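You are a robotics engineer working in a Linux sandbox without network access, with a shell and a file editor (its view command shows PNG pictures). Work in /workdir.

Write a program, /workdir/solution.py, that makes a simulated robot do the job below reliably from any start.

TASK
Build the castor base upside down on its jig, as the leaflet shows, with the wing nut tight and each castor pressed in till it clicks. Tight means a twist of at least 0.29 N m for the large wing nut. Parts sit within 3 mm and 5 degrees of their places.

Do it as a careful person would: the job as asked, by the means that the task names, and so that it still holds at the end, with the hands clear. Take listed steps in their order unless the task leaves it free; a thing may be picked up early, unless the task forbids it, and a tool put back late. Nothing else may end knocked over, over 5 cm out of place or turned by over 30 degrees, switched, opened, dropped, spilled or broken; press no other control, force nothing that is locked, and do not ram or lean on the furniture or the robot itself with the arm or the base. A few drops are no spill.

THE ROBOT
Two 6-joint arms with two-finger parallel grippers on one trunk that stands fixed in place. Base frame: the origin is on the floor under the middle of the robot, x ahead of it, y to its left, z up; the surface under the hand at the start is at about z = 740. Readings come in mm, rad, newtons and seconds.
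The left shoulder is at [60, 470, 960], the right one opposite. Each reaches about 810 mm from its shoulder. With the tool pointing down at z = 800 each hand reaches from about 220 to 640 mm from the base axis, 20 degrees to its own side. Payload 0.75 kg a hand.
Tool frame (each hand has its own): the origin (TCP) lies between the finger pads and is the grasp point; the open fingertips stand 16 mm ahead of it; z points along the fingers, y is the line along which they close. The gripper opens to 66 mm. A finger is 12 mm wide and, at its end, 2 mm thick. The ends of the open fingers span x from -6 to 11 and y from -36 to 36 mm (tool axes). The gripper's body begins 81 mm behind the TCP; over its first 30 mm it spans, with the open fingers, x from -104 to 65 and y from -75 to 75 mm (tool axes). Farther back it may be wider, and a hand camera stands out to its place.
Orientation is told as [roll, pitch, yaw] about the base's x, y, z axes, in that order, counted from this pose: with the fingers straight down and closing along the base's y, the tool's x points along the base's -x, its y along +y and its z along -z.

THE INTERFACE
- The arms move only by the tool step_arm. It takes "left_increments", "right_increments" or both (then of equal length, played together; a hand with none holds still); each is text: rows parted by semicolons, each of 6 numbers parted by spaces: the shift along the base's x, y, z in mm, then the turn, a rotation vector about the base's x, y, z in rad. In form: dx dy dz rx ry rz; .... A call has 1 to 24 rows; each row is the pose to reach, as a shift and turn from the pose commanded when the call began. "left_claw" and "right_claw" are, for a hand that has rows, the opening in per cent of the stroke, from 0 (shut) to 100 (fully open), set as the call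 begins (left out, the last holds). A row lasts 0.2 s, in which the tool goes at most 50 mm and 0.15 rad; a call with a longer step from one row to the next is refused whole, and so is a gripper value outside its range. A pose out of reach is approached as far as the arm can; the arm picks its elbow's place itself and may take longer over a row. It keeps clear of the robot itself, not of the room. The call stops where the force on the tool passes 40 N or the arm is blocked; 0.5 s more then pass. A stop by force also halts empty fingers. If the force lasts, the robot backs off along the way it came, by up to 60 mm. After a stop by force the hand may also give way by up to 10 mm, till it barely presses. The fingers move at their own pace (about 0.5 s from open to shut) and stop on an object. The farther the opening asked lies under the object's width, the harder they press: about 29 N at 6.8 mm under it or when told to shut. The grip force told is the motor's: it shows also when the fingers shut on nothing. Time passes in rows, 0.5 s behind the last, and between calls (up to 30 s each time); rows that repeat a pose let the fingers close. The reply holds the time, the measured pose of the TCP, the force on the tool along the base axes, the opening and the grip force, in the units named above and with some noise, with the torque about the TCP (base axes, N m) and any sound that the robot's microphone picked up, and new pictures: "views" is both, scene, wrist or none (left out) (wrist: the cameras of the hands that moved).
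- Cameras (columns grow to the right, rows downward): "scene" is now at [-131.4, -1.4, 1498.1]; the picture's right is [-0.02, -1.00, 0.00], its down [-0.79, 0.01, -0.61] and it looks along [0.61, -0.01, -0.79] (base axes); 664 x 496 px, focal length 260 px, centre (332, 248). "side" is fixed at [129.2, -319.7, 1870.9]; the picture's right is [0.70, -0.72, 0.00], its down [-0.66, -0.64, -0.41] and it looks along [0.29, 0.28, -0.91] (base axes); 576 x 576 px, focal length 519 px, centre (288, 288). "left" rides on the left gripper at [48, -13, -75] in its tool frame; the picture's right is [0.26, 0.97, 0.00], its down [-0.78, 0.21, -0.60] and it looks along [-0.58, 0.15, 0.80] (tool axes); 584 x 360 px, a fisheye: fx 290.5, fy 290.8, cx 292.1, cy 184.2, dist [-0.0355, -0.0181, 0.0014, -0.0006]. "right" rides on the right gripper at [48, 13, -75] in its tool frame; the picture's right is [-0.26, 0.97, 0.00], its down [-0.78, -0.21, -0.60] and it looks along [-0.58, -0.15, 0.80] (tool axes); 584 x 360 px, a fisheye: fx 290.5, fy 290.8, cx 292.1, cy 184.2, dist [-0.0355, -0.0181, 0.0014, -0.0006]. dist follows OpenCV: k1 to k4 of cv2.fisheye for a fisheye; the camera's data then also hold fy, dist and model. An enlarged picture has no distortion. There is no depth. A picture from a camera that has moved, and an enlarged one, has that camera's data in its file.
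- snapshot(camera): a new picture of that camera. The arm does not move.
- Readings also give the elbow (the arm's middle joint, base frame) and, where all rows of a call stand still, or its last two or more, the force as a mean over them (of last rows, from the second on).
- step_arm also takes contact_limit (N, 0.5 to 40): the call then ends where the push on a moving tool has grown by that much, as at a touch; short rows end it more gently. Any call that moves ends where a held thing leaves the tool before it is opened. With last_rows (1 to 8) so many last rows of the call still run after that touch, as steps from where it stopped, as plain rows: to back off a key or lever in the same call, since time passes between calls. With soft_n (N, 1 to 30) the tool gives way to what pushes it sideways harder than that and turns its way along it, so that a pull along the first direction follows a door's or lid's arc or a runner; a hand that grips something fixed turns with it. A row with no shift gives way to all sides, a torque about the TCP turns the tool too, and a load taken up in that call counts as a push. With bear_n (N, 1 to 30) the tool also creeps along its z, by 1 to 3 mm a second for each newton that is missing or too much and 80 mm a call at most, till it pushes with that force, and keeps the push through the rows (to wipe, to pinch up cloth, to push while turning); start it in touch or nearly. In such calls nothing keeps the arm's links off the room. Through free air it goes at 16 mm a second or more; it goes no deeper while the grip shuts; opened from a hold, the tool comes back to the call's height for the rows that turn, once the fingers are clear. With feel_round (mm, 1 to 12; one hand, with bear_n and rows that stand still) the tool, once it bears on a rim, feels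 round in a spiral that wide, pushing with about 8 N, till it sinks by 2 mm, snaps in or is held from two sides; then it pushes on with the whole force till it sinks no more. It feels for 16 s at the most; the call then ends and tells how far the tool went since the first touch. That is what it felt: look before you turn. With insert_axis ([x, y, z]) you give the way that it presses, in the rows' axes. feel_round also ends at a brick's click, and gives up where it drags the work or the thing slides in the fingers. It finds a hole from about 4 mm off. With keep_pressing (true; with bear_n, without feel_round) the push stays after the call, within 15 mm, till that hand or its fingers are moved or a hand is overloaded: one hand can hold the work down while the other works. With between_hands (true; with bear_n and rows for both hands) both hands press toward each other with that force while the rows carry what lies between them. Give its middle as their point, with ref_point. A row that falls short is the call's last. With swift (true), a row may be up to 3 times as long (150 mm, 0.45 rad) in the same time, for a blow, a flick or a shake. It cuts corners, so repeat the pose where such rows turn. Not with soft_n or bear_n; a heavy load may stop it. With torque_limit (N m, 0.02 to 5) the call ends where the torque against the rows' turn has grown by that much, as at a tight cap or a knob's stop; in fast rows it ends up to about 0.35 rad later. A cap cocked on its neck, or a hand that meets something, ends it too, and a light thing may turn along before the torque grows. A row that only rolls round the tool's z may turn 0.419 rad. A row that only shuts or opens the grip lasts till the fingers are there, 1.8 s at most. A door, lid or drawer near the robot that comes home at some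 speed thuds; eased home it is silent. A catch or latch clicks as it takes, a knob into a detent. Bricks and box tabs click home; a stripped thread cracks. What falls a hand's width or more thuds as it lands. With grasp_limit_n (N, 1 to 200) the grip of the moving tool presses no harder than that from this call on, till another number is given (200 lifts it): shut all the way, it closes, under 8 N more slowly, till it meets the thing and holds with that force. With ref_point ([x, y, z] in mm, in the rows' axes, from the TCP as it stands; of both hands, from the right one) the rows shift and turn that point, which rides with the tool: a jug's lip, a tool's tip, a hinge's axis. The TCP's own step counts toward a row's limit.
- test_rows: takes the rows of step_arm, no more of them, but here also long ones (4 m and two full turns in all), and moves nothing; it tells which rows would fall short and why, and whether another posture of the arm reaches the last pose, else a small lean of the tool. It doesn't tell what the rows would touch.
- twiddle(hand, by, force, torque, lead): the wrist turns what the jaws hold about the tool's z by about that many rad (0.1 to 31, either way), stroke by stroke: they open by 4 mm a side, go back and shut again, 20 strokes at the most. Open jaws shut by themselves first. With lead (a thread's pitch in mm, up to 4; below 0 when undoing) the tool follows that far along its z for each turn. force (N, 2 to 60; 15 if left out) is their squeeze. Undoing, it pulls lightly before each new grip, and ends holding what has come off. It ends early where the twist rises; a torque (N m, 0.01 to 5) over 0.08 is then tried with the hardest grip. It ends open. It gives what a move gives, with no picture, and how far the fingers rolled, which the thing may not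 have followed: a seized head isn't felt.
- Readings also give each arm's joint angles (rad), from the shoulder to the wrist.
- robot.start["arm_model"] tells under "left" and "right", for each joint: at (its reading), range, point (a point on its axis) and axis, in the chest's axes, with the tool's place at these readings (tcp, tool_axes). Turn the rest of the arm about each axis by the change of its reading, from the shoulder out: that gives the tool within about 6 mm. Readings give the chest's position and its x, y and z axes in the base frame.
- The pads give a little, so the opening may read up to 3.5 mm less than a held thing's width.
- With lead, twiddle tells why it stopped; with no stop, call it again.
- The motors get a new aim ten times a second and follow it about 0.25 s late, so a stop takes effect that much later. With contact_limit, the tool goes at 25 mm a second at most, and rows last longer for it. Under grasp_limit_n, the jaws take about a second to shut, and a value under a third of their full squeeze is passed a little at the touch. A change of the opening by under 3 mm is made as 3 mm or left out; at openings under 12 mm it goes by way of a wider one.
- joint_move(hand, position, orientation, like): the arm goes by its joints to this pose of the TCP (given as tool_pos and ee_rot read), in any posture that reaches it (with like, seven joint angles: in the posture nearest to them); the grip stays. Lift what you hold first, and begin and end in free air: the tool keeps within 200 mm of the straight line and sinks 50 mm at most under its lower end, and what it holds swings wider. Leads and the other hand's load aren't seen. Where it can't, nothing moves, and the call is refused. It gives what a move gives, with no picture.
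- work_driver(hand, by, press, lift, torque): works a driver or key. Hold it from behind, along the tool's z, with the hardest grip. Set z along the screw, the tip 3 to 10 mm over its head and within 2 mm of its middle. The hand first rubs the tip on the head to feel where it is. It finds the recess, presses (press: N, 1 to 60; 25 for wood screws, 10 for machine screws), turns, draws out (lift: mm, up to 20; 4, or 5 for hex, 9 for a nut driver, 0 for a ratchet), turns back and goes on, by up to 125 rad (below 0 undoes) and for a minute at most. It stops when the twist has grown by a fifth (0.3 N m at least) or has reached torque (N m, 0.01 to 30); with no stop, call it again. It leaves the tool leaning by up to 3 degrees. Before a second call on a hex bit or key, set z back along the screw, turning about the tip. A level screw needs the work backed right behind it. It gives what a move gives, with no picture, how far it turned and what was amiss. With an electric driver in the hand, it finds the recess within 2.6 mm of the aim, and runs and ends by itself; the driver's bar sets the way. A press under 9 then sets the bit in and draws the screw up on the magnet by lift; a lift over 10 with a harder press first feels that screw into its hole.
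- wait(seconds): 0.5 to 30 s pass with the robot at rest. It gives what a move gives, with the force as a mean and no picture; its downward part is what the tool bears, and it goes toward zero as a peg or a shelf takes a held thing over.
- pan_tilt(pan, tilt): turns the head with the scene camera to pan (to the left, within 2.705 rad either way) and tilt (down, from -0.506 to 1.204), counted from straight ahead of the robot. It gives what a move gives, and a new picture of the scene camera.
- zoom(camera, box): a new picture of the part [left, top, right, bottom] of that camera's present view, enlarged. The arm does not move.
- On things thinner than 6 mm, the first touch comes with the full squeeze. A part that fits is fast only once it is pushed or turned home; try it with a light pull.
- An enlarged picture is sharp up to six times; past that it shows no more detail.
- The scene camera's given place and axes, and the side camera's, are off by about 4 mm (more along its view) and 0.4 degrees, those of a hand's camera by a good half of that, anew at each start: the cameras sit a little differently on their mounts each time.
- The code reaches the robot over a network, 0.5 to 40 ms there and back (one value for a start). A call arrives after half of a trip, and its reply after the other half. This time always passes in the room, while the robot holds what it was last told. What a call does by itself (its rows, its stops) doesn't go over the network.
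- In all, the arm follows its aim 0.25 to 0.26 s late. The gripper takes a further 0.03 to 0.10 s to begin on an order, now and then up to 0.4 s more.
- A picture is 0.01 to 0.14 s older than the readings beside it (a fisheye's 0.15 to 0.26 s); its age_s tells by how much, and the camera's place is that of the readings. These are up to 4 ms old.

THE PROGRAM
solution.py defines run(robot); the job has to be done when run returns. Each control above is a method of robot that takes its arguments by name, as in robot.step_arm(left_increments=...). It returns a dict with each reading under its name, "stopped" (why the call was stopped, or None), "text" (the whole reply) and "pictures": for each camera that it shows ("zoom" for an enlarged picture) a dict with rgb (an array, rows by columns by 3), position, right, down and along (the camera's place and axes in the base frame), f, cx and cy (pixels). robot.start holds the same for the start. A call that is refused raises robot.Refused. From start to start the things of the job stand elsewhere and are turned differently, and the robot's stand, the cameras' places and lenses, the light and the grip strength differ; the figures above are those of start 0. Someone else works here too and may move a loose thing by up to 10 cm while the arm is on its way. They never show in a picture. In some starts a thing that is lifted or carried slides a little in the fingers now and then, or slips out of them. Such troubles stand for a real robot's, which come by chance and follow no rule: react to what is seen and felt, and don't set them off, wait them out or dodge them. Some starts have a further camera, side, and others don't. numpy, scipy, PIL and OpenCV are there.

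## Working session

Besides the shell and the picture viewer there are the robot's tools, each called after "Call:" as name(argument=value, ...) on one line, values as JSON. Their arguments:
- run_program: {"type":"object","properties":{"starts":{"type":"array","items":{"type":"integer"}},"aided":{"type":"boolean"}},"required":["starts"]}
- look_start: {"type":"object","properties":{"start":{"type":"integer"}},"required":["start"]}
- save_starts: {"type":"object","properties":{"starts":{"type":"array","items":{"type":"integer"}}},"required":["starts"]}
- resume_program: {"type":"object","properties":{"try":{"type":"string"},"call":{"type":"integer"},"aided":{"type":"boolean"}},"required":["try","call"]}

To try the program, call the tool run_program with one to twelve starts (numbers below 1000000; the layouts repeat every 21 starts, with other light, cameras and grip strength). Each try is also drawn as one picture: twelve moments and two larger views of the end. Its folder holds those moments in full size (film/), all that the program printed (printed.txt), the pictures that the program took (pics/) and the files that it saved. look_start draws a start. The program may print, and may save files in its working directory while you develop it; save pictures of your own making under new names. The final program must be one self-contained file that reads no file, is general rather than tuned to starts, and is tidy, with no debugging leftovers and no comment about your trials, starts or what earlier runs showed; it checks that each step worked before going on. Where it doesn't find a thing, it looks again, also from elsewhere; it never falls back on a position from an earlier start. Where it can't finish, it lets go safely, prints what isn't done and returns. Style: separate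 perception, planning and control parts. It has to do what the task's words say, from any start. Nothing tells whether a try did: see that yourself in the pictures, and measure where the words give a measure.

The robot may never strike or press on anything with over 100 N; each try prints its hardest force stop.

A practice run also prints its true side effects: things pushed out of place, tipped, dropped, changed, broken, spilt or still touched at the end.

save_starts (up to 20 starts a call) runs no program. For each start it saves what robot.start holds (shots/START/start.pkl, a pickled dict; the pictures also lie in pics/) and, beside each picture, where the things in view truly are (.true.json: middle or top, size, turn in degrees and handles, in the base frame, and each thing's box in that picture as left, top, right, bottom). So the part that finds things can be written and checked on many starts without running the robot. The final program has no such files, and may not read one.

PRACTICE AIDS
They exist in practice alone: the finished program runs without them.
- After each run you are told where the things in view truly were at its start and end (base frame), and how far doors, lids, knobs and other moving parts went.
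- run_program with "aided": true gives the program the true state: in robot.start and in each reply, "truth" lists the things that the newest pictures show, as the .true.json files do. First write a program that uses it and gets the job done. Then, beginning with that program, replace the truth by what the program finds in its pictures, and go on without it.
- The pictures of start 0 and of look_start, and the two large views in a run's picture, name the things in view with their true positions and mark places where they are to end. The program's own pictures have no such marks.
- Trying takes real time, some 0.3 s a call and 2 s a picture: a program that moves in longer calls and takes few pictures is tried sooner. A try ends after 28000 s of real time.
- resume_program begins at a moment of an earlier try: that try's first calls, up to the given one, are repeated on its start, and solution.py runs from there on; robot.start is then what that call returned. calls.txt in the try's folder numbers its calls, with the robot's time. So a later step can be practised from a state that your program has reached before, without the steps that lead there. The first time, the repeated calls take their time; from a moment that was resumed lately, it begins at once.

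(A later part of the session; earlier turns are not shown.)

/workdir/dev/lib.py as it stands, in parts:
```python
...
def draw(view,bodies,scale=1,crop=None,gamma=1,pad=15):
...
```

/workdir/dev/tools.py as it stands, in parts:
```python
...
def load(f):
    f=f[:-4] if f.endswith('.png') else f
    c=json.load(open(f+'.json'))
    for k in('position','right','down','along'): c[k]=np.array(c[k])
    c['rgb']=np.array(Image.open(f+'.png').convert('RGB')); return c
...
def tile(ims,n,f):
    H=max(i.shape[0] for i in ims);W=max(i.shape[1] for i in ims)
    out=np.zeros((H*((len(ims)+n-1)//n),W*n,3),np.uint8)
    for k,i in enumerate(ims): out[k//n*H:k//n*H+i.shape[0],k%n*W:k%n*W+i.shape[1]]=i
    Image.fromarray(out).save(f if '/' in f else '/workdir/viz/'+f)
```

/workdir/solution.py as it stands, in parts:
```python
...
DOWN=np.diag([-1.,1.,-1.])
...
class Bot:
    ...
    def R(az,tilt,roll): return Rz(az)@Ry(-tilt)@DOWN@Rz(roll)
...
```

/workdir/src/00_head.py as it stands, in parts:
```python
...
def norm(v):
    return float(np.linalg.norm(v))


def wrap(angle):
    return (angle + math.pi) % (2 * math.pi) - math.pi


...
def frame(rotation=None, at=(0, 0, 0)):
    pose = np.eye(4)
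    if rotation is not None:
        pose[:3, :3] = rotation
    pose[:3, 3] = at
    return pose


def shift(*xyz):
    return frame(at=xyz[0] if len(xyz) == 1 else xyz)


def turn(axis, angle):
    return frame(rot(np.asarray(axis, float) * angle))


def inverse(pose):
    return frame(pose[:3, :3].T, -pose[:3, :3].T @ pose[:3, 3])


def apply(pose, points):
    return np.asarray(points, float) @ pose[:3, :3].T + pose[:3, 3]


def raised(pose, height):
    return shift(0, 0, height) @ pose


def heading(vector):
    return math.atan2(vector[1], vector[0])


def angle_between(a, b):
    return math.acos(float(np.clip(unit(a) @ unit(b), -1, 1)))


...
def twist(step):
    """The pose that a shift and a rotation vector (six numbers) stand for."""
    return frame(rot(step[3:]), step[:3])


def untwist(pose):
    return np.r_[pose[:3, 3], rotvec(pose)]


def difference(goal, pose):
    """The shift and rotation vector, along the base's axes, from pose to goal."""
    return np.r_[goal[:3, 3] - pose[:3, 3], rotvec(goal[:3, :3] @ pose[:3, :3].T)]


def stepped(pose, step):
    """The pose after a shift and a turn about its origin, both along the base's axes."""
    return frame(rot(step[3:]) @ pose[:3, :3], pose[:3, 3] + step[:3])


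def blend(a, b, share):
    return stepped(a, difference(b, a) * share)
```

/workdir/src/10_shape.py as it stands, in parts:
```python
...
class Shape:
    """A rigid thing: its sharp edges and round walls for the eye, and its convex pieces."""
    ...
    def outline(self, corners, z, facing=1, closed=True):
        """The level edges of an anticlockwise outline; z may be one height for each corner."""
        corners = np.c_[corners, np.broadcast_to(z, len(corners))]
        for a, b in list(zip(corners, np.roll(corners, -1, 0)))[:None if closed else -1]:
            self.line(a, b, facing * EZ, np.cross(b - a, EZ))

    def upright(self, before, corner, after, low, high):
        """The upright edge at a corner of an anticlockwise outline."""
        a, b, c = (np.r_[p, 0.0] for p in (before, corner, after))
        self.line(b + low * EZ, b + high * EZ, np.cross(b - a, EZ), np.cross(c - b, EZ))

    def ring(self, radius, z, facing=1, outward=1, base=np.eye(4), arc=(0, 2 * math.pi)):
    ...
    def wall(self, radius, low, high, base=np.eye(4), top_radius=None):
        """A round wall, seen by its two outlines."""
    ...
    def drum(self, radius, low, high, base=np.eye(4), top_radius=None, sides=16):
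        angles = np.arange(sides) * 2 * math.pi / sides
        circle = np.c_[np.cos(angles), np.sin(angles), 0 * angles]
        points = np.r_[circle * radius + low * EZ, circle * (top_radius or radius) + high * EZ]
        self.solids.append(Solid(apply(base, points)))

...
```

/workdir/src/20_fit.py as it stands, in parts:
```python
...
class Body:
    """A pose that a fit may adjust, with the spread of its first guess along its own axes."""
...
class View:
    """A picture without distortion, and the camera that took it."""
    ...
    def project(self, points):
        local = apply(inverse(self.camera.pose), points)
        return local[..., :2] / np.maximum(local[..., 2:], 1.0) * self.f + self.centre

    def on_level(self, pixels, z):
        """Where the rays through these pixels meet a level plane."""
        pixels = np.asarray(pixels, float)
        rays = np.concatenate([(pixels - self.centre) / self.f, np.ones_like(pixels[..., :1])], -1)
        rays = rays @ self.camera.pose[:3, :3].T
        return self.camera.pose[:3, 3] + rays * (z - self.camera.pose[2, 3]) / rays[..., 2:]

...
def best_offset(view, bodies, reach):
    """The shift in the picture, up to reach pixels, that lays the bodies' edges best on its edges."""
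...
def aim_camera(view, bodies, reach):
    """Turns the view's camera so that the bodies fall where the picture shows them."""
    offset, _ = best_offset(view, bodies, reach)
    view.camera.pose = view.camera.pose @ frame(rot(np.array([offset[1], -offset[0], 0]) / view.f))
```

View /workdir/viz/a.png

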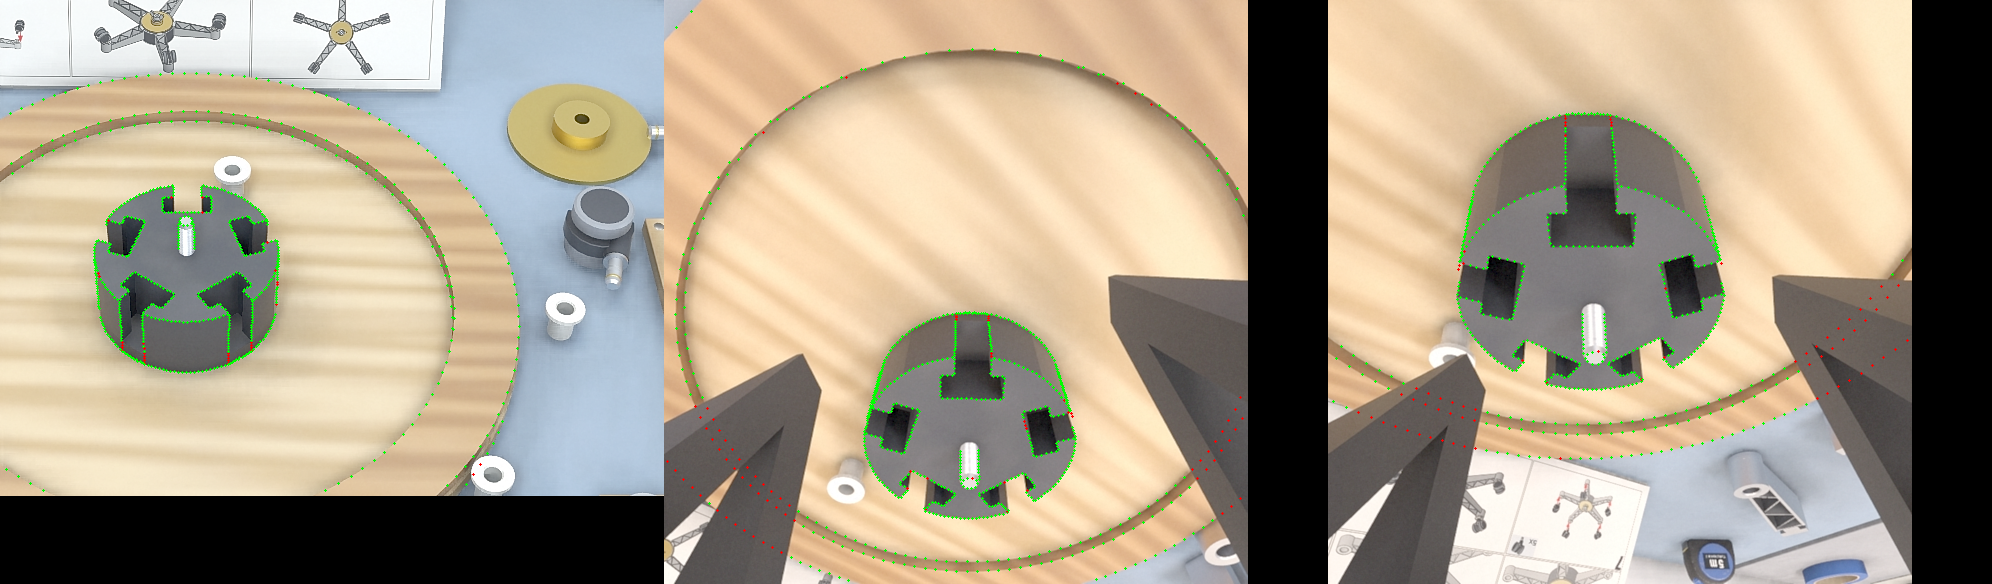

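```bash
cd /workdir
cat > src/30_kin.py <<'E'

# ======================================================================================
# Planning
# ======================================================================================

class Chain:
    """The kinematics of one arm: waist, shoulder, elbow, forearm roll, wrist pitch and roll."""

    UPPER, FORE, HAND = np.array([59.55, 0.0, 300.0]), 300.0, 199.75
    JOINTS = [0, 1, 3, 4, 5, 6]             # the readings have a seventh, unused, joint
    AXES = np.array([EZ, EY, EY, EZ, EY, EZ])

    def __init__(self, model, chest):
        self.shoulder = np.array(chest, float) + model["point"][1]
        self.signs = np.array([model["axis"][0][2], 1, 1] * 2, float)
        self.signs[3:] = self.signs[0], 1, self.signs[0]
        self.low, self.high = np.array(model["range"])[self.JOINTS].T

    def links(self, q):
        """The rotation after each joint and the place of each joint; the TCP comes last."""
        turns, rotation = [], np.eye(3)
        for axis, angle in zip(self.AXES, q * self.signs):
            rotation = rotation @ rot(axis * angle)
            turns.append(rotation)
        elbow = self.shoulder + turns[1] @ self.UPPER
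        wrist = elbow + turns[2][:, 2] * self.FORE
        tcp = wrist + rotation[:, 2] * self.HAND
        return np.array(turns), np.array([self.shoulder] * 2 + [elbow] + [wrist] * 3 + [tcp])

    def forward(self, q):
        turns, places = self.links(q)
        return frame(turns[5], places[6])

    def jacobian(self, q):
        turns, places = self.links(q)
        axes = np.einsum("jab,jb->ja", turns, self.AXES) * self.signs[:, None]
        return np.c_[np.cross(axes, places[6] - places[:6]), axes].T

    def stretch(self, pose):
        """How far the wrist is from the shoulder."""
        return norm(pose[:3, 3] - pose[:3, 2] * self.HAND - self.shoulder)

    def postures(self, pose):
        """The joint angles, elbow up, that reach a pose: none, one or two."""
        wrist = pose[:3, 3] - pose[:3, 2] * self.HAND - self.shoulder
        upper, length = norm(self.UPPER), norm(wrist)
        cosine = (length ** 2 - upper ** 2 - self.FORE ** 2) / (2 * upper * self.FORE)
        if abs(cosine) > 1:
            return []
        bend, crank = math.acos(cosine), math.atan2(self.UPPER[0], self.UPPER[2])
        lift = math.atan2(self.FORE * math.sin(bend), upper + self.FORE * cosine)
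        waist = heading(wrist)
        shoulder = math.atan2(math.hypot(*wrist[:2]), wrist[2]) - lift - crank
        rest = (rot(EZ * waist) @ rot(EY * (shoulder + bend + crank))).T @ pose[:3, :3]
        pitch = math.acos(float(np.clip(rest[2, 2], -1, 1)))
        first, last = math.atan2(rest[1, 2], rest[0, 2]), math.atan2(rest[2, 1], -rest[2, 0])
        found = []
        for ends in ((first, pitch, last), (wrap(first + math.pi), -pitch, wrap(last + math.pi))):
            q = np.array([waist, shoulder, bend + crank, *ends]) * self.signs
            if (q > self.low + 0.03).all() and (q < self.high - 0.03).all():
                found.append(q)
        return found

    def nearest(self, pose, q):
        return min(self.postures(pose), key=lambda other: abs(other - q).max(), default=None)

E
cat > dev/xb.py <<'E'
import pickle,time
np.set_printoptions(precision=3,suppress=True,linewidth=170)
def aimR(az,tilt,roll=0): return rot(EZ*az)@rot(-EY*tilt)@DOWN@rot(EZ*roll)
class XB:
    def __init__(s,robot):
        s.r=robot; s.last=robot.start; s.scene=robot.start.get('pictures',{}).get('scene'); s.log=[]
        s.ch={h:Chain(robot.start['arm_model'][h],[0,0,960]) for h in('left','right')}
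        s.cmd={h:s.pose(h) for h in s.ch}
    def pose(s,h): return frame(Rotation.from_euler('xyz',s.last[h+'_ee_rot']).as_matrix()@DOWN,s.last[h+'_tool_pos'])
    def q(s,h): return np.array(s.last[h+'_joint angles'])[Chain.JOINTS]
    def rec(s,tag,**k): s.log.append(dict(tag=tag,cmd={h:c.copy() for h,c in s.cmd.items()},**{a:b for a,b in s.last.items() if a not in('pictures','arm_model')},**k))
    def send(s,h,poses,claw=None,**k):
        if claw is not None: k[h+'_claw']=claw
        for i in range(0,len(poses),24):
            rows=[difference(p,s.cmd[h]) for p in poses[i:i+24]]
            s.last=s.r.step_arm(**{h+'_increments':';'.join(' '.join('%.4f'%v for v in r) for r in rows)},**k)
            s.cmd[h]=poses[i:i+24][-1]; s.rec('move',h=h)
            if s.last['stopped']: s.cmd[h]=s.pose(h); break
        return s.last
    def lin(s,h,T,step=35,hold=0,**k):
        d=difference(T,s.cmd[h]); n=max(1,math.ceil(max(norm(d[:3])/step,norm(d[3:])/.12)))
        return s.send(h,[blend(s.cmd[h],T,min(1,(i+1)/n)) for i in range(n+hold)],**k)
    def joint(s,h,q1,hold=0,**k):
        c=s.ch[h]; q0=c.nearest(s.cmd[h],s.q(h)); q0=s.q(h) if q0 is None else q0
        n=1
        while True:
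            ps=[s.cmd[h]]+[c.forward(q0+(q1-q0)*(i+1)/n) for i in range(n)]
            ds=np.array([difference(a,b) for a,b in zip(ps[1:],ps)])
            if np.linalg.norm(ds[:,:3],axis=1).max()<48 and np.linalg.norm(ds[:,3:],axis=1).max()<.145 and abs(q1-q0).max()/n<.25: break
            n+=1
        return s.send(h,ps[1:]+ps[-1:]*hold,**k)
    def go(s,h,T,**k): return s.joint(h,s.ch[h].nearest(T,s.q(h)*[1,1,1,.3,1,.3]),**k)
    def look(s,pan,tilt):
        r=s.r.pan_tilt(pan=pan,tilt=tilt); s.scene=r['pictures']['scene']; s.last=r
    def zoom(s,P,f):
        u,v=View(s.scene).project(P); H,W=s.scene['rgb'].shape[:2]; k=min(6,f/s.scene['f'])
        return s.r.zoom(camera='scene',box=[u-W/2/k,v-H/2/k,u+W/2/k,v+H/2/k])['pictures']['zoom']
    def wz(s,h,box=(92,0,492,360),tag='pic'):
        p=s.r.zoom(camera=h,box=list(box))['pictures']['zoom']; s.rec(tag,h=h,pic=p); return p
    def save(s): pickle.dump(s.log,open('log.pkl','wb'))
E
cat > dev/e_cal2.py <<'E'
def run(robot):
    b=XB(robot); rng=np.random.default_rng(1)
    w=[t for t in robot.start['truth'] if t['name']=='clamp washer'][0]['centre']
    hub=np.array([w[0]+170,w[1]+265,790.])
    park={'left':frame(aimR(.3,0),[330,550,1080]),'right':frame(aimR(-.3,0),[330,-550,1080])}
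    for h in park: b.go(h,park[h])
    b.look(0,.85); b.rec('scene',pic=b.zoom(hub,1150),hub=hub)
    for h,sg in(('right',1),('left',-1)):
        c=b.ch[h]; n=0; cam=np.array([48,13*sg,-75]); al=np.array([-.58,-.15*sg,.8]); qs=[]
        while len(qs)<22:
            p=hub+np.r_[rng.uniform(-260,120),rng.uniform(-330,330),rng.uniform(100,200)]
            az=heading(p-c.shoulder)+rng.uniform(-1,1); R=aimR(az,rng.uniform(-.2,1.3),rng.choice([0,0,1,-1,2.6,-2.6])+rng.uniform(-.4,.4))
            T=frame(R,p)
            if angle_between(R@al,hub-apply(T,cam))>.5 or c.stretch(T)>598: continue
            if min(apply(T,[[-110,0,-100],[65,0,-80],[0,80,-80],[0,-80,-80]])[:,2])<880: continue
            q=c.nearest(T,np.zeros(6))
            if q is None or abs(q[4])<.3 or abs(q[3])>1.7: continue
            qs.append(q)
        qs.sort(key=lambda q:q[5]); ok=0
        for q in qs:
            q0=b.q(h)
            low=min(min(apply(c.forward(q0+(q-q0)*t),[[0,0,16],[-110,0,-100],[65,0,-80],[0,80,-80],[0,-80,-80]])[:,2]) for t in np.linspace(0,1,12))
            if low<860: continue
            b.joint(h,q,hold=2); b.wz(h); ok+=1
            if ok%3==0:
                b.lin(h,stepped(b.cmd[h],np.r_[rng.uniform(-4,4,3),rng.uniform(-.03,.03,3)]),hold=2); b.wz(h)
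        b.lin(h,raised(b.cmd[h],40)); b.go(h,park[h]); print(h,ok)
    # does the jig turn?
    h='right'; a=-144*DEG; rad=np.array([math.cos(a),math.sin(a),0]); tan=np.cross(EZ,rad)
    T=frame(aimR(a+math.pi,0.15,0),hub+rad*46+[0,0,50])
    b.go(h,T,claw=0); b.lin(h,stepped(b.cmd[h],difference(T,b.pose(h))),hold=2); b.wz(h,tag='turn')
    r=b.lin(h,raised(b.cmd[h],-32),step=5,contact_limit=8); print(r['stopped'],b.pose(h)[:3,3]-hub); b.wz(h,tag='turn')
    r=b.lin(h,shift(tan*40)@b.cmd[h],step=4,contact_limit=12); print(r['stopped'],b.pose(h)[:3,3]-hub,r[h+'_ft_force']); b.wz(h,tag='turn')
    b.lin(h,raised(b.cmd[h],60)); b.go(h,park[h]); b.rec('scene',pic=b.zoom(hub,1150),hub=hub)
    b.save()
E
cat > dev/mk.sh <<'E'
#!/bin/bash
# experiment build: all finished src pieces + xb + experiment
cd /workdir; cat $(ls src/*.py | grep -v '^src/9') dev/xb.py "$@" > solution.py; python3 -m py_compile solution.py && echo built
E
chmod +x dev/mk.sh; dev/mk.sh dev/e_cal2.py; cd dev; python3 - <<'E'
from lib import *
d=pickle.load(open('/workdir/shots/0/start.pkl','rb'))
for h in('left','right'):
    c=Chain(d['arm_model'][h],[0,0,960]); q=np.array(d[h+'_joint angles'])[c.JOINTS]; T=c.forward(q); print(T[:3,3],d[h+'_tool_pos'],c.postures(T),q)
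    J=c.jacobian(q); print(np.abs(difference(c.forward(q+1e-4),T)-J@np.full(6,1e-4)).max())
E
```

```text
built
[ 351.551  226.417 1078.002] [351.2, 226.3, 1078.4] [array([ 0.696,  0.082,  1.41 , -0.   ,  1.665,  0.693])] [0.696 0.082 1.41  0.    1.665 0.693]
8.68117091743989e-06
[ 282.764  -57.293 1040.89 ] [282.6, -57.5, 1041.0] [array([1.075, 0.407, 1.068, 0.002, 1.682, 1.073])] [1.075 0.407 1.068 0.002 1.682 1.073]
1.126606029173971e-05
```

Call:
run_program(starts=[0,2], aided=true)

```text
start 0: the program ran to its end; ended at 125 s after 102 calls; force stops 0; side effects: none; picture: runs/005_start0/film.png
truly, at the start (base frame, mm): stool leg middle [405.0, 237.0, 760.0], turned 5.0 degrees; castor bush middle [279.0, -311.0, 752.0], turned 180.0 degrees; stool leg middle [338.0, 379.0, 760.0], turned -111.0 degrees; castor bush middle [358.0, -165.0, 752.0], turned -89.0 degrees; stool leg middle [452.0, 390.0, 760.0], turned 89.0 degrees; castor bush middle [290.0, -134.0, 750.0], turned -36.0 degrees; stool leg middle [514.0, 373.0, 760.0], turned 90.0 degrees; castor bush middle [597.0, -15.0, 764.0], turned 129.0 degrees; stool leg middle [646.0, 360.0, 760.0], turned -109.0 degrees; castor bush middle [484.0, -227.0, 752.0], turned 160.0 degrees; clamp disc middle [670.0, -269.0, 748.0], turned -97.0 degrees; clamp washer middle [330.0, -250.0, 763.0], turned -90.0 degrees; stool castor middle [293.0, -167.0, 761.0], turned 28.0 degrees; stool castor middle [663.0, -341.0, 761.0], turned -1.0 degrees; stool castor middle [448.0, -515.0, 761.0], turned 132.0 degrees; stool castor middle [536.0, -255.0, 761.0], turned 74.0 degrees
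truly, at the end (base frame, mm): stool leg middle [405.0, 237.0, 760.0], turned 5.0 degrees; castor bush middle [279.0, -311.0, 752.0], turned 180.0 degrees; stool leg middle [338.0, 379.0, 760.0], turned -111.0 degrees; castor bush middle [358.0, -165.0, 752.0], turned -89.0 degrees; stool leg middle [452.0, 390.0, 760.0], turned 89.0 degrees; castor bush middle [290.0, -134.0, 750.0], turned -36.0 degrees; stool leg middle [514.0, 373.0, 760.0], turned 90.0 degrees; castor bush middle [597.0, -15.0, 764.0], turned 129.0 degrees; stool leg middle [646.0, 360.0, 760.0], turned -109.0 degrees; castor bush middle [484.0, -227.0, 752.0], turned 160.0 degrees; clamp disc middle [670.0, -269.0, 748.0], turned -97.0 degrees; clamp washer middle [330.0, -250.0, 763.0], turned -90.0 degrees; stool castor middle [293.0, -167.0, 761.0], turned 28.0 degrees; stool castor middle [663.0, -341.0, 761.0], turned -1.0 degrees; stool castor middle [448.0, -515.0, 761.0], turned 132.0 degrees; stool castor middle [536.0, -255.0, 761.0], turned 74.0 degrees
right 22
left 9
stopped in row 7 (right hand): the force on the tool changed by as much as was asked; the commanded pose now lies on the row's line, as far along as the tool got [-30.7 -24.8  26.6]
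stopped in row 9 (right hand): the force on the tool changed by as much as was asked; the commanded pose now lies on the row's line, as far along as the tool got [-21.5 -37.8  24.5] [-6.1, -6.4, 0.3]

start 2: the program ran to its end; ended at 159 s after 132 calls; force stops 0; side effects: none; picture: runs/005_start2/film.png
truly, at the start (base frame, mm): stool leg middle [346.0, 357.0, 760.0], turned 102.0 degrees; castor bush middle [273.0, -368.0, 752.0], turned 140.0 degrees; stool leg middle [376.0, 193.0, 760.0], turned -4.0 degrees; castor bush middle [557.0, -516.0, 752.0], turned 41.0 degrees; stool leg middle [446.0, 368.0, 760.0], turned 90.0 degrees; castor bush middle [620.0, -98.0, 764.0], turned -107.0 degrees; stool leg middle [521.0, 344.0, 760.0], turned 85.0 degrees; castor bush middle [676.0, -425.0, 752.0], turned 23.0 degrees; stool leg middle [692.0, 320.0, 760.0], turned 179.0 degrees; castor bush middle [456.0, -156.0, 764.0], turned 12.0 degrees; clamp disc middle [702.0, -330.0, 748.0], turned -71.0 degrees; clamp washer middle [330.0, -300.0, 763.0], turned -90.0 degrees; stool castor middle [497.0, -283.0, 761.0], turned -131.0 degrees; stool castor middle [631.0, -353.0, 761.0], turned -128.0 degrees; stool castor middle [625.0, -507.0, 761.0], turned 36.0 degrees; stool castor middle [695.0, -253.0, 761.0], turned -99.0 degrees
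truly, at the end (base frame, mm): stool leg middle [346.0, 357.0, 760.0], turned 102.0 degrees; castor bush middle [273.0, -368.0, 752.0], turned 140.0 degrees; stool leg middle [376.0, 193.0, 760.0], turned -4.0 degrees; castor bush middle [557.0, -516.0, 752.0], turned 41.0 degrees; stool leg middle [446.0, 368.0, 760.0], turned 90.0 degrees; castor bush middle [620.0, -98.0, 764.0], turned -107.0 degrees; stool leg middle [521.0, 344.0, 760.0], turned 85.0 degrees; castor bush middle [676.0, -425.0, 752.0], turned 23.0 degrees; stool leg middle [692.0, 320.0, 760.0], turned 179.0 degrees; castor bush middle [456.0, -156.0, 764.0], turned 12.0 degrees; clamp disc middle [702.0, -330.0, 748.0], turned -71.0 degrees; clamp washer middle [330.0, -300.0, 763.0], turned -90.0 degrees; stool castor middle [497.0, -283.0, 761.0], turned -131.0 degrees; stool castor middle [631.0, -353.0, 761.0], turned -128.0 degrees; stool castor middle [625.0, -507.0, 761.0], turned 36.0 degrees; stool castor middle [695.0, -253.0, 761.0], turned -99.0 degrees
right 21
left 21
None [-35.1 -26.   20.7]
stopped in row 10 (right hand): the force on the tool changed by as much as was asked; the commanded pose now lies on the row's line, as far along as the tool got [-25.6 -37.6  16.7] [0.8, -0.1, 0.2]
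```

```bash
cd /workdir; cat > src/11_parts.py <<'E'

TABLE = 740.0                               # the work top's height
HUB_TOP, STUD_TOP, JIG_FLOOR, SLOT_FLOOR = 62.0, 89.0, 12.0, 22.0       # above the work top
SLOT_ANGLES = [k * 72 * DEG for k in (0, 1, -1, 2, -2)]


def hub_shape():
    """The hub on its jig. Origin: on the work top under the stud; x: along one slot."""
    hub = Shape(2.5)
    radius, back, front, wide, neck = 57.9, 33.25, 47.0, 15.93, 8.93
    mouth, gap = math.sqrt(radius ** 2 - neck ** 2), math.asin(neck / radius)
    slot = np.array([(mouth - 2, -neck - 10), (mouth, -neck), (front, -neck), (front, -wide),
                     (back, -wide), (back, wide), (front, wide), (front, neck), (mouth, neck),
                     (mouth - 2, neck + 10)])
    for angle in SLOT_ANGLES:
        corners = slot @ rot(EZ * angle)[:2, :2].T
        hub.outline(corners[1:-1], HUB_TOP, closed=False)
        hub.ring(radius, HUB_TOP, arc=(angle + gap, angle + 72 * DEG - gap))
        hub.upright(*corners[:3], SLOT_FLOOR, HUB_TOP)
        hub.upright(*corners[-3:], SLOT_FLOOR, HUB_TOP)
    hub.ring(radius, JIG_FLOOR, facing=-1)
    hub.wall(radius, JIG_FLOOR, HUB_TOP)
    hub.drum(radius - 0.5, 0, HUB_TOP, sides=25)
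    hub.wall(4.85, HUB_TOP + 1, STUD_TOP - 1.5)
    hub.ring(4.0, STUD_TOP)
    hub.drum(4.9, HUB_TOP, STUD_TOP)
    hub.step = 7.0
    hub.ring(213.7, 21.7)
    hub.ring(172.4, 21.7, outward=-1)
    hub.ring(172.4, JIG_FLOOR, facing=-1, outward=-1)
    hub.ring(215.6, 0, facing=-1)
    return hub

E
cd dev; cat > m_cal.py <<'E'
from lib import *
import sys
out=[]
for run in sys.argv[1:]:
    log=pickle.load(open(f'/workdir/runs/{run}/log.pkl','rb')); S=hub_shape()
    sc=[l for l in log if l['tag']=='scene']; hp=shift(*sc[0]['hub'][:2],740)
    for l in sc:
        v=View(l['pic']); hub=Body(hp,[20,20,5,.005,.005,.1],S); aim=best_offset(v,[hub],15)[0]; p=hp[:3,3]+[0,0,50]
        hub.pose[:3,3]+=v.on_level(v.project(p)+aim,790)-p; fit([(v,[hub])]); print('scene',untwist(hub.pose),hub.support)
    hub=Body(hp,None,S); ims=[]
    for l in log:
        if l['tag'] not in('pic','turn'): continue
        h=l['h']; best=None
        for roll in (0,-.05,.05):
            v=View(l['pic']); v.camera.spread=np.diag(np.square([15,15,15,.08,.08,.08])); v.camera.pose=v.camera.pose@turn(EZ,roll)
            aim_camera(v,[hub],40); fit([(v,[hub])],(8,6,4,3,2,1.3,1,1))
            if best is None or hub.support>best[0]: best=(hub.support,v)
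        sup,v=best
        tool=frame(Rotation.from_euler('xyz',l[h+'_ee_rot']).as_matrix()@DOWN,l[h+'_tool_pos']); mount=inverse(tool)@v.told
        true=v.camera.pose@inverse(mount); q=np.array(l[h+'_joint angles'])[Chain.JOINTS]
        d=difference(true,tool); d[3:]/=DEG; e=difference(tool,l['cmd'][h]); e[3:]/=DEG
        if run==sys.argv[1]: print(h[0],'%.2f'%sup,q.round(1),'err',d.round(1),'lag',e.round(1))
        out.append(dict(run=run,h=h,q=q,tool=tool,true=true,sup=sup,cmd=l['cmd'][h],tag=l['tag'],mount=mount,cov=v.camera.covariance,i=[id(x) for x in log].index(id(l))))
        if l['tag']=='turn': ims.append(draw(v,[hub])[::2,::2])
    tile(ims,3,'a.png')
pickle.dump(out,open('cal.pkl','wb'))
E
python3 m_cal.py 005_start2 005_start0 | sed 's/  */ /g'
```

```text
scene [513.425 -30.705 735.066 0.003 -0.006 0.005] 0.8090656444919837
scene [513.321 -31.069 735.212 0.006 -0.006 0.187] 0.803195773493873
r 0.58 [ 0.4 0.1 1.9 0.1 0.8 -2.5] err [-3. 3.6 0.2 2.5 0.4 -2. ] lag [-2.5 -2.3 4.5 -1.3 1.2 -0.4]
r 0.71 [ 0.3 0.6 1.4 0.6 1. -2.4] err [ 0.2 4. 3.9 1.8 0.7 -2. ] lag [-5.3 1.4 -0.2 -0.9 1.6 0.9]
r 0.78 [ 0.3 0.4 1.7 0.9 1. -2. ] err [ 2.1 3.3 4.9 1.5 0.8 -2.5] lag [-4. -0.2 -8.7 -0.5 2.3 1.4]
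r 0.79 [ 0.3 0.4 1.7 0.9 1. -2. ] err [ 2.2 3.4 5. 1.5 0.7 -2.5] lag [ -3.9 -2.4 -10.8 -0.5 2.6 0.7]
r 0.70 [ 0.7 0.6 1.1 -0.3 1.2 -1.9] err [-3.7 4.3 -1.1 2.6 0.3 -1.8] lag [-2.7 -2.1 -0.6 -1.2 1.9 -0.1]
r 0.68 [ 0.2 0.7 1. 0. 1.4 -1.6] err [ 1.4 4.7 -0.7 1.7 -0.5 -1.7] lag [-1.8 -2. 1.3 -0.2 2. -0.1]
r 0.55 [ 0.7 -0.1 2.2 -0.9 0.5 -1.6] err [-4. 2.2 -2. 2.9 0.8 -1.6] lag [-0. -2.7 -1.9 -1.4 2. -1.1]
r 0.56 [ 0.7 -0.1 2.2 -0.8 0.5 -1.7] err [-3.3 2. -2.1 3. 0.8 -1.5] lag [-3.5 -1.9 -2.1 -1.8 1.7 -0.4]
r 0.69 [ 0.5 0.3 1.7 0.1 0.7 -1.5] err [ 0.7 4.5 2.1 2.3 0.2 -2. ] lag [-4.7 -1.5 -0.3 -0.7 1.7 0.8]
r 0.72 [ 0.4 0.4 1.7 0.7 1. -1.4] err [ 2.1 4.6 4.5 1.3 0.3 -2.6] lag [-4.8 -1.4 0.6 -0.1 1.4 0.9]
r 0.75 [ 0.6 0.6 1. 0.2 1.4 -1.2] err [-0.6 5.2 3.1 1.9 0.4 -2. ] lag [-3.2 -3.7 -0.6 -0. 1.9 0.2]
r 0.74 [ 0.6 0.6 1. 0.2 1.4 -1.2] err [-0.5 5. 2.8 1.9 0.4 -2. ] lag [-0.7 -3.2 -5.2 -0.7 2.4 0.2]
r 0.50 [ 1.1 -0.2 2.4 -1.1 0.9 -0.9] err [-4.7 1.8 -4.5 2.9 1.1 -1.4] lag [ 0. -2.9 1.5 -1.5 1.7 -1.2]
r 0.52 [ 0.9 0. 1.9 0. 1.3 -0.5] err [-1.8 5.7 0.7 1.7 0.4 -2.2] lag [-2.2 -2.1 3. -0.1 1.2 0.3]
r 0.66 [ 1.1 0.2 2. -0.3 0.7 -0.1] err [-1. 4.9 2.4 2.1 0.9 -2.1] lag [-1.9 -2.1 4.7 0.1 1.2 0.4]
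r 0.65 [ 1.1 0.2 1.9 -0.3 0.7 -0.1] err [-1.1 5. 2.4 2.1 0.9 -2.3] lag [-4.9 -3.3 2.1 -0.2 1.1 0.6]
r 0.65 [ 0.8 -0.3 2.5 0.1 0.5 0.1] err [ 0.2 4.5 2.3 1.7 0.8 -2.9] lag [-2.7 -2.2 1. -0.1 0.6 0.8]
r 0.72 [ 0.9 0.6 1. -0. 1.6 0.2] err [ 0.5 3. 1.5 1.5 0.5 -1.8] lag [ 0.3 -3.3 0.1 0.4 0.8 -0. ]
r 0.65 [ 0.9 -0.4 2.7 -0.9 0.6 0.3] err [-2.8 3.5 0. 2.2 0.4 -2.4] lag [-0.1 -1. 3.1 -0.1 1.2 0.3]
r 0.66 [ 0.8 -0.4 2.7 -0.9 0.6 0.3] err [-1.7 3.1 0.4 2.3 0.3 -2.2] lag [ 0.1 -0.3 3.6 0. 1. 0.4]
r 0.69 [ 0.7 -0.2 2.1 0.2 0.8 0.5] err [ 1.3 1.3 1.8 1.7 0.9 -2.4] lag [-4.6 -1.2 1.7 0.3 0.3 0.4]
r 0.69 [ 1. 0.6 0.9 -0. 1.7 0.7] err [ 0. 1.7 0.9 1.3 0.5 -1.7] lag [-2.7 -0.7 -0.1 0.5 0.3 0.4]
r 0.58 [ 0.8 0.5 1.4 -0.1 1.2 0.7] err [ 0.7 1.3 1.2 1.4 0.5 -2. ] lag [ -0.7 -4.7 -11.9 -0.8 1.5 -0.3]
r 0.60 [ 0.8 0.5 1.4 -0.1 1.2 0.7] err [ 1. 1.2 0.8 1.5 0.6 -2.2] lag [ -3.7 -3.9 -13.3 -1. 1.4 0.3]
r 0.67 [ 0.8 -0.2 2.3 0.2 0.5 0.8] err [ 2.5 -0.2 2. 1.7 1.1 -2.1] lag [-1. -4.9 -1.2 -0.3 0.3 -0.1]
r 0.49 [1.2 0.6 0.9 0. 1.4 0.8] err [-0.4 2.6 4.3 1.2 1.4 -1.8] lag [-3.3 -2.7 -0.9 -0. 0.5 0.1]
r 0.66 [0.5 0.9 0.9 0.7 1.1 2.1] err [-2.4 -0.1 1.9 1.6 1.6 -1.6] lag [-1.7 -4.4 -3.9 -1.6 0.4 -0.3]
r 0.66 [0.5 0.9 0.9 0.7 1.1 2.1] err [-1.9 0.2 1.7 1.6 1.4 -1.7] lag [-2.6 -2.8 -2.7 -1.5 0.2 -0.5]
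l 0.69 [ 0.6 0.5 1.4 0.1 0.8 -2.9] err [ 2.8 7.7 0.8 -0.4 2.8 -1.6] lag [-3.2 2.5 -4.4 1.8 1.7 0.3]
l 0.62 [ 0.5 0.7 1. -0.1 1.2 -2. ] err [-0.7 7.7 0.6 -1. 3.8 -1.4] lag [-3.5 2.3 -3.4 0.8 2.2 -0.4]
l 0.70 [ 0.8 0.8 0.8 -0.4 1.2 -1.8] err [ 1.3 11.2 -3.9 0.8 4.3 -0.8] lag [-4.1 2.3 -5.9 1.2 2.1 0.1]
l 0.70 [ 0.8 0.9 0.7 -0.4 1.2 -1.9] err [ 1.2 10.8 -3.9 0.7 4.4 -1. ] lag [-1.7 3.5 -6.1 1. 1.8 0.2]
l 0.62 [ 0.6 0.1 2.3 1.2 0.6 -1.7] err [ 5.9 1.7 8.7 -2.8 0.9 -0.7] lag [-2.1 1.3 -3.5 0.3 1.3 -1.1]
l 0.73 [ 0.5 0.1 1.7 0.5 1.1 -1.5] err [ 1.3 3.6 8.2 -2.7 2.1 -2.2] lag [-4.4 2.1 -1.1 -0.2 1.3 -0.1]
l 0.43 [ 0.8 0.3 1.8 -0.4 0.9 -1.2] err [ 2.7 13.2 -0.8 1.1 3.7 -0.4] lag [-1.4 2.9 4.6 0.3 1.5 0.3]
l 0.46 [ 0.8 0.3 1.8 -0.4 0.8 -1.2] err [ 0.6 13. -0.9 1.2 3.7 0.4] lag [-1.7 2.8 3.6 0.6 1.7 0.1]
l 0.79 [ 0.6 0.3 1.5 0.4 1. -1. ] err [ 1.3 6. 4.6 -1.4 2.5 -2.3] lag [-3.1 2.7 -1.4 0.2 1.2 -0.7]
l 0.69 [ 0.6 -0. 2. -0. 1.2 -0.7] err [-2.6 4.4 3.9 -1.6 4.2 -1. ] lag [ 0.3 -1.2 -2.7 -0.3 1.5 0.3]
l 0.77 [ 1.2 0.6 1.5 -1.4 0.9 -0.6] err [11.6 21.8 -3.2 2.8 1.8 3.5] lag [-3.3 2.9 -3.5 1.2 1.9 0.5]
l 0.79 [ 1.2 0.6 1.5 -1.4 0.9 -0.6] err [12.3 21.8 -2.8 2.7 1.6 3.4] lag [-1.9 -0.2 2. 0.8 1.6 0.4]
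l 0.41 [ 1. 0.2 1.8 0.1 1.2 -0.5] err [-1.4 7.2 4.2 -0.3 4.1 -1.3] lag [-0.3 -0.4 -4.8 0.5 1.3 -0.3]
l 0.50 [ 0.6 0.6 1.1 0. 1.4 -0.2] err [-0.9 6.2 3.8 -1.5 4. -2.4] lag [-3. 4. -2.6 -0.7 1. -0.2]
l 0.54 [ 1. 0.4 1.3 0.1 1.6 -0.1] err [ 0.9 11.1 6.7 -0.4 4.7 -2.8] lag [-0.2 1.5 -8.8 0.4 1. 0.2]
l 0.52 [ 1. 0.4 1.3 0.1 1.6 -0.1] err [-0.7 8.3 6.8 -0.6 4.7 -2.2] lag [-0.1 2.1 -7.7 1. 1.1 0.4]
l 0.47 [ 1.1 0.7 0.8 0.1 1.8 -0. ] err [ 1.1 11.5 6.3 -0.1 4.7 -3.3] lag [-0.2 2.3 -0.9 -0.4 0.9 0. ]
l 0.70 [0.8 0.6 1.1 0.1 1.1 0.2] err [ 0.6 8.1 2. -0.3 3.5 -2.1] lag [ -2.8 1.2 -17.1 0.8 1.6 -0.4]
l 0.76 [0. 0.1 2.2 1.4 1.1 0.3] err [12.8 7.1 15.8 -3.8 -2.7 0.3] lag [-2. 0.7 -2.9 0.6 1. 0.5]
l 0.76 [-0. 0.1 2.2 1.4 1.1 0.3] err [12.6 7.5 16. -3.8 -2.8 0.3] lag [-3.8 0.7 -0.9 0.5 0.7 1.1]
l 0.64 [ 1. 0.1 1.8 -0.5 0.8 0.3] err [ 1.5 12.9 -3.9 1.8 3.3 0.6] lag [-1.8 5.6 -9.3 1.1 1.8 -0.1]
l 0.68 [ 1.2 0.4 1.6 -0.4 0.8 0.7] err [ 3.6 14.4 -1.9 2.2 3. 0. ] lag [-3.4 5.3 -0.8 0.1 0.4 -0.7]
l 0.66 [ 1. 0.3 1.6 -0.2 0.8 0.8] err [ 2.3 12.1 -1.7 1.4 3.3 -0.6] lag [ -2.9 5.6 -15.3 1.5 0.6 -0.4]
l 0.68 [ 1. 0.3 1.6 -0.2 0.9 0.7] err [ 2.3 12.2 -1.6 1.3 3.3 -0.8] lag [ -4.9 4. -13.1 0.9 0.8 0. ]
l 0.47 [ 1. 0.7 1. -0. 1.4 1.2] err [-0.1 8. 3.1 -0.1 4.2 -1.9] lag [-2.7 3.1 -1.8 0.2 -0.3 -0.4]
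l 0.57 [ 1.1 0.8 0.8 -0.2 1.4 1.9] err [ 1.8 10.8 -0.4 1.5 3.9 -1.8] lag [-2.9 3.6 -3. 1.1 -0.3 -0.4]
l 0.70 [ 1. 0.8 0.9 -0.2 1.2 2. ] err [ 2.2 10.5 -1.2 1.1 3.8 -1.2] lag [-3.3 2.5 -5.3 1. -0.3 0.2]
l 0.67 [ 1. 0.8 1. -0.3 1.1 2. ] err [ 2.1 10.7 -1.3 1.1 3.8 -1.1] lag [ -3. 4.8 -18.7 2.2 0.5 0.4]
r 0.41 [ 0.8 0.8 1.1 -0. 1.1 0.2] err [ 1.1 3.9 1.5 1.6 0.5 -2.4] lag [-3.9 -1.1 -0.8 0.4 1.3 0.4]
r 0.33 [ 0.8 0.8 1.1 -0. 1.1 0.2] err [ 1.3 4.1 2.8 1.7 0.5 -2.6] lag [-4. -1.7 2.3 0.5 1.1 0.5]
r 0.22 [ 0.8 0.8 1.1 -0. 1. 0.1] err [ 1.3 3.9 2.2 2. 0.4 -1.8] lag [0. 0. 0. 0. 0. 0.]
scene [500.13 22.731 735.864 0.003 0.004 0.005] 0.8065953383663302
scene [500.307 22.493 735.738 0.005 0.004 0.062] 0.8079983783574626
```

View /workdir/viz/a.png

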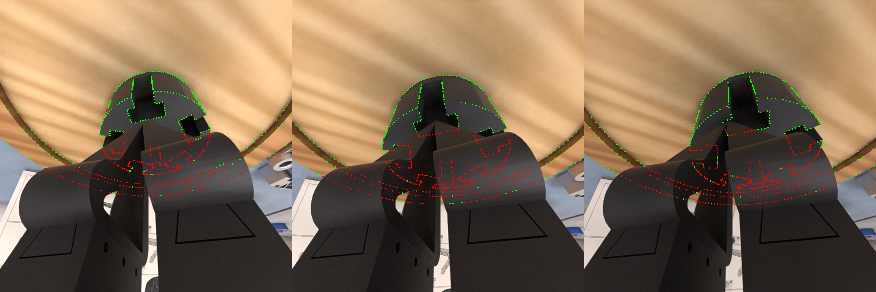

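```bash
cd /workdir/dev; python3 - <<'E'
from lib import *
log=pickle.load(open(f'/workdir/runs/005_start2/log.pkl','rb'))
sc=[l for l in log if l['tag']=='scene']
tile([l['pic']['rgb'] for l in sc],2,'a.png')
for l in log[-9:]:
    if l['tag']=='move': print(l['t'],l['right_tool_pos'],l['right_ft_force'],l['right_torque'],l['right_grip_width'],[x for x in l['text'].split('\n') if 'left_' not in x and 'right_' not in x and 'chest' not in x][1:])
E
```

```text
150.0 [465.0, -60.4, 839.6] [-5.2, -4.3, 1.2] [0.14, -0.05, 0.01] 0.0 ["right joints allow a turn about the tool's z of: [2.793, -3.142]", 'head pan, tilt: [0.002, 0.848]']
152.0 [464.9, -61.0, 810.7] [-0.9, -1.3, 1.7] [-0.05, 0.1, 0.0] 0.0 ["right joints allow a turn about the tool's z of: [2.793, -3.142]", 'head pan, tilt: [0.002, 0.848]']
154.9 [474.4, -72.6, 806.7] [0.8, -0.1, 0.2] [0.04, -0.06, 0.02] 0.0 ["right joints allow a turn about the tool's z of: [2.793, -3.142]", 'head pan, tilt: [0.002, 0.848]', "stopped in row 10 (right hand): the force on the tool changed by as much as was asked; the commanded pose now lies on the row's line, as far along as the tool got"]
155.8 [473.0, -73.3, 851.2] [0.8, 0.8, -2.8] [0.12, -0.09, -0.03] 0.0 ["right joints allow a turn about the tool's z of: [2.793, -3.142]", 'head pan, tilt: [0.002, 0.848]']
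159.4 [336.0, -546.9, 1086.2] [3.2, -0.4, 1.1] [-0.07, -0.11, 0.02] 0.0 ["right joints allow a turn about the tool's z of: [2.967, -2.967]", 'head pan, tilt: [0.002, 0.848]']
```

View /workdir/viz/a.png

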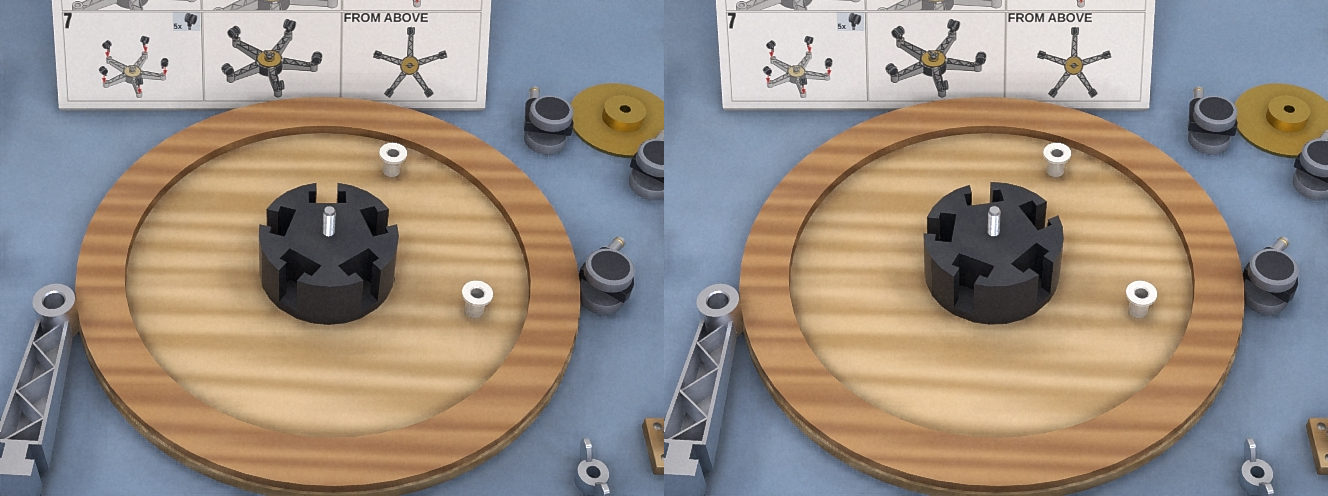

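```bash
cd /workdir
cd dev; cat > m_err.py <<'E'
from lib import *
from scipy.optimize import least_squares
D=[d for d in pickle.load(open('cal.pkl','rb')) if d['sup']>.4]
st=pickle.load(open('/workdir/shots/0/start.pkl','rb')); CH={h:Chain(st['arm_model'][h],[0,0,960]) for h in('left','right')}
def grav(c,q):
    T,P=c.links(q); ax=np.einsum("jab,jb->ja",T,c.AXES)*c.signs[:,None]
    ms=[(1,.79,P[1]+T[1]@[20.7,0,226]),(2,.32,P[2]+T[2]@[0,0,106]),(3,.41,P[2]+T[3]@[0,6.8,251]),(4,.115,P[3]+T[4]@[-10,0,47]),(5,.42,P[3]+T[5]@[-34,0,94]),(5,.17,P[3]+T[5]@[0,0,140])]
    return np.array([sum(np.cross(p-P[j],[0,0,-9.81*m])@ax[j] for k,m,p in ms if k>=j) for j in range(6)])/1000
for d in D:
    c=CH[d['h']]; d['qr']=c.nearest(d['tool'],d['q']); d['qc']=c.nearest(d['cmd'],d['q']); d['g']=grav(c,d['qr']); d['qt']=c.nearest(d['true'],d['q'])
if __name__=='__main__':
  for run in('005_start2','005_start0'):
    for h in CH:
      c=CH[h]; E=[d for d in D if d['run']==run and d['h']==h]
      for name,use in(('off',(0,)),('off+mount',(0,1)),('+flex',(0,1,2)),('+play',(0,1,2,3)),('+base',(0,1,2,3,4))):
        def res(x,pr=True):
            x=x.reshape(5,6)*np.isin(np.arange(5),use)[:,None]; r=[]
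            for d in E:
                T=twist(x[4]*[100,100,100,.1,.1,.1])@c.forward(d['qr']+x[0]+x[2]*d['g']+x[3]*np.tanh(d['g']/.03))@twist(x[1]*[100,100,100,1,1,1])
                r.append(difference(d['true'],T)*[1,1,1,200,200,200])
            return np.r_[np.ravel(r),(x/np.array([.1,.02,.05,.02,.05])[:,None]).ravel()*.5] if pr else np.array(r)
        s=least_squares(res,np.zeros(30),loss='soft_l1'); r=res(s.x,False)
        print(run[-1],h,len(E),name,'rms mm',np.sqrt((r[:,:3]**2).mean(0)).round(2),'deg',(np.sqrt((r[:,3:]**2).mean(0))/200/DEG).round(2))
        if name in('+base',): x=s.x.reshape(5,6); print(' off',x[0]/DEG,'\n mount',x[1,:3]*100,x[1,3:]/DEG,'\n flex deg/Nm',x[2]/DEG,'\n play',x[3]/DEG,'\n base',x[4,:3]*100,x[4,3:]*.1/DEG)
E
python3 m_err.py
```

```text
2 left 28 off rms mm [1.85 2.09 0.51] deg [0.23 0.54 0.32]
2 left 28 off+mount rms mm [1.45 1.72 0.51] deg [0.22 0.45 0.35]
2 left 28 +flex rms mm [1.54 1.7  0.47] deg [0.22 0.37 0.34]
2 left 28 +play rms mm [1.51 1.64 0.48] deg [0.2  0.39 0.34]
2 left 28 +base rms mm [0.6  0.77 0.26] deg [0.05 0.04 0.22]
 off [-1.031  0.166  0.195  3.506  2.611 -3.249] 
 mount [ 0.746 -0.503 -2.043] [0.137 0.013 0.125] 
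 flex deg/Nm [-0.     0.003 -0.124 -0.151 -0.046  0.622] 
 play [ 0.     0.007  0.008  0.003 -0.007 -0.075] 
 base [7.31  3.241 1.776] [-0.083 -0.019 -0.15 ]
2 right 29 off rms mm [2.03 1.72 1.43] deg [0.24 0.2  0.2 ]
2 right 29 off+mount rms mm [0.8  0.96 0.9 ] deg [0.18 0.12 0.18]
2 right 29 +flex rms mm [0.83 0.85 0.84] deg [0.16 0.1  0.15]
2 right 29 +play rms mm [0.82 0.83 0.83] deg [0.17 0.11 0.15]
2 right 29 +base rms mm [0.65 0.43 0.32] deg [0.04 0.06 0.14]
 off [-0.136 -0.467  0.085  1.285 -0.348  1.431] 
 mount [-2.875 -1.311  0.81 ] [ 0.376 -0.112  0.054] 
 flex deg/Nm [ 0.     0.008 -0.087  0.235 -0.063  0.171] 
 play [-0.    -0.019  0.003 -0.033  0.029  0.02 ] 
 base [-9.124  2.307  0.521] [ 0.122  0.462 -0.183]
0 left 12 off rms mm [2.67 0.96 3.8 ] deg [0.37 0.69 0.45]
0 left 12 off+mount rms mm [2.8  0.64 3.13] deg [0.31 0.72 0.42]
0 left 12 +flex rms mm [2.14 0.94 1.43] deg [0.16 0.34 0.43]
0 left 12 +play rms mm [2.18 0.86 1.41] deg [0.12 0.33 0.41]
0 left 12 +base rms mm [1.52 0.86 0.9 ] deg [0.11 0.35 0.42]
 off [ 0.585 -1.082 -1.657 -1.543  0.938 -0.568] 
 mount [-0.091  1.311  0.923] [0.171 0.319 0.023] 
 flex deg/Nm [-0.    -0.008  1.018  0.517 -0.868  0.077] 
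 play [-0.    -0.043 -0.066 -0.024 -0.005  0.11 ] 
 base [ 6.022 -1.654  0.056] [ 0.073  0.162 -0.151]
0 right 30 off rms mm [2.41 3.27 0.91] deg [0.17 0.14 0.71]
0 right 30 off+mount rms mm [2.15 2.96 0.32] deg [0.09 0.09 0.71]
0 right 30 +flex rms mm [2.15 2.93 0.32] deg [0.08 0.09 0.71]
0 right 30 +play rms mm [2.13 2.93 0.32] deg [0.08 0.09 0.71]
0 right 30 +base rms mm [2.01 2.81 0.25] deg [0.05 0.04 0.7 ]
 off [ 0.524 -0.305  0.647 -1.554 -1.089 -1.669] 
 mount [-1.748 -0.746  0.849] [ 0.148  0.089 -0.067] 
 flex deg/Nm [ 0.     0.009 -0.047  0.329  0.269  0.406] 
 play [ 0.    -0.012  0.026 -0.031  0.006 -0.048] 
 base [-2.467  4.448  1.065] [ 0.085  0.041 -0.05 ]
```

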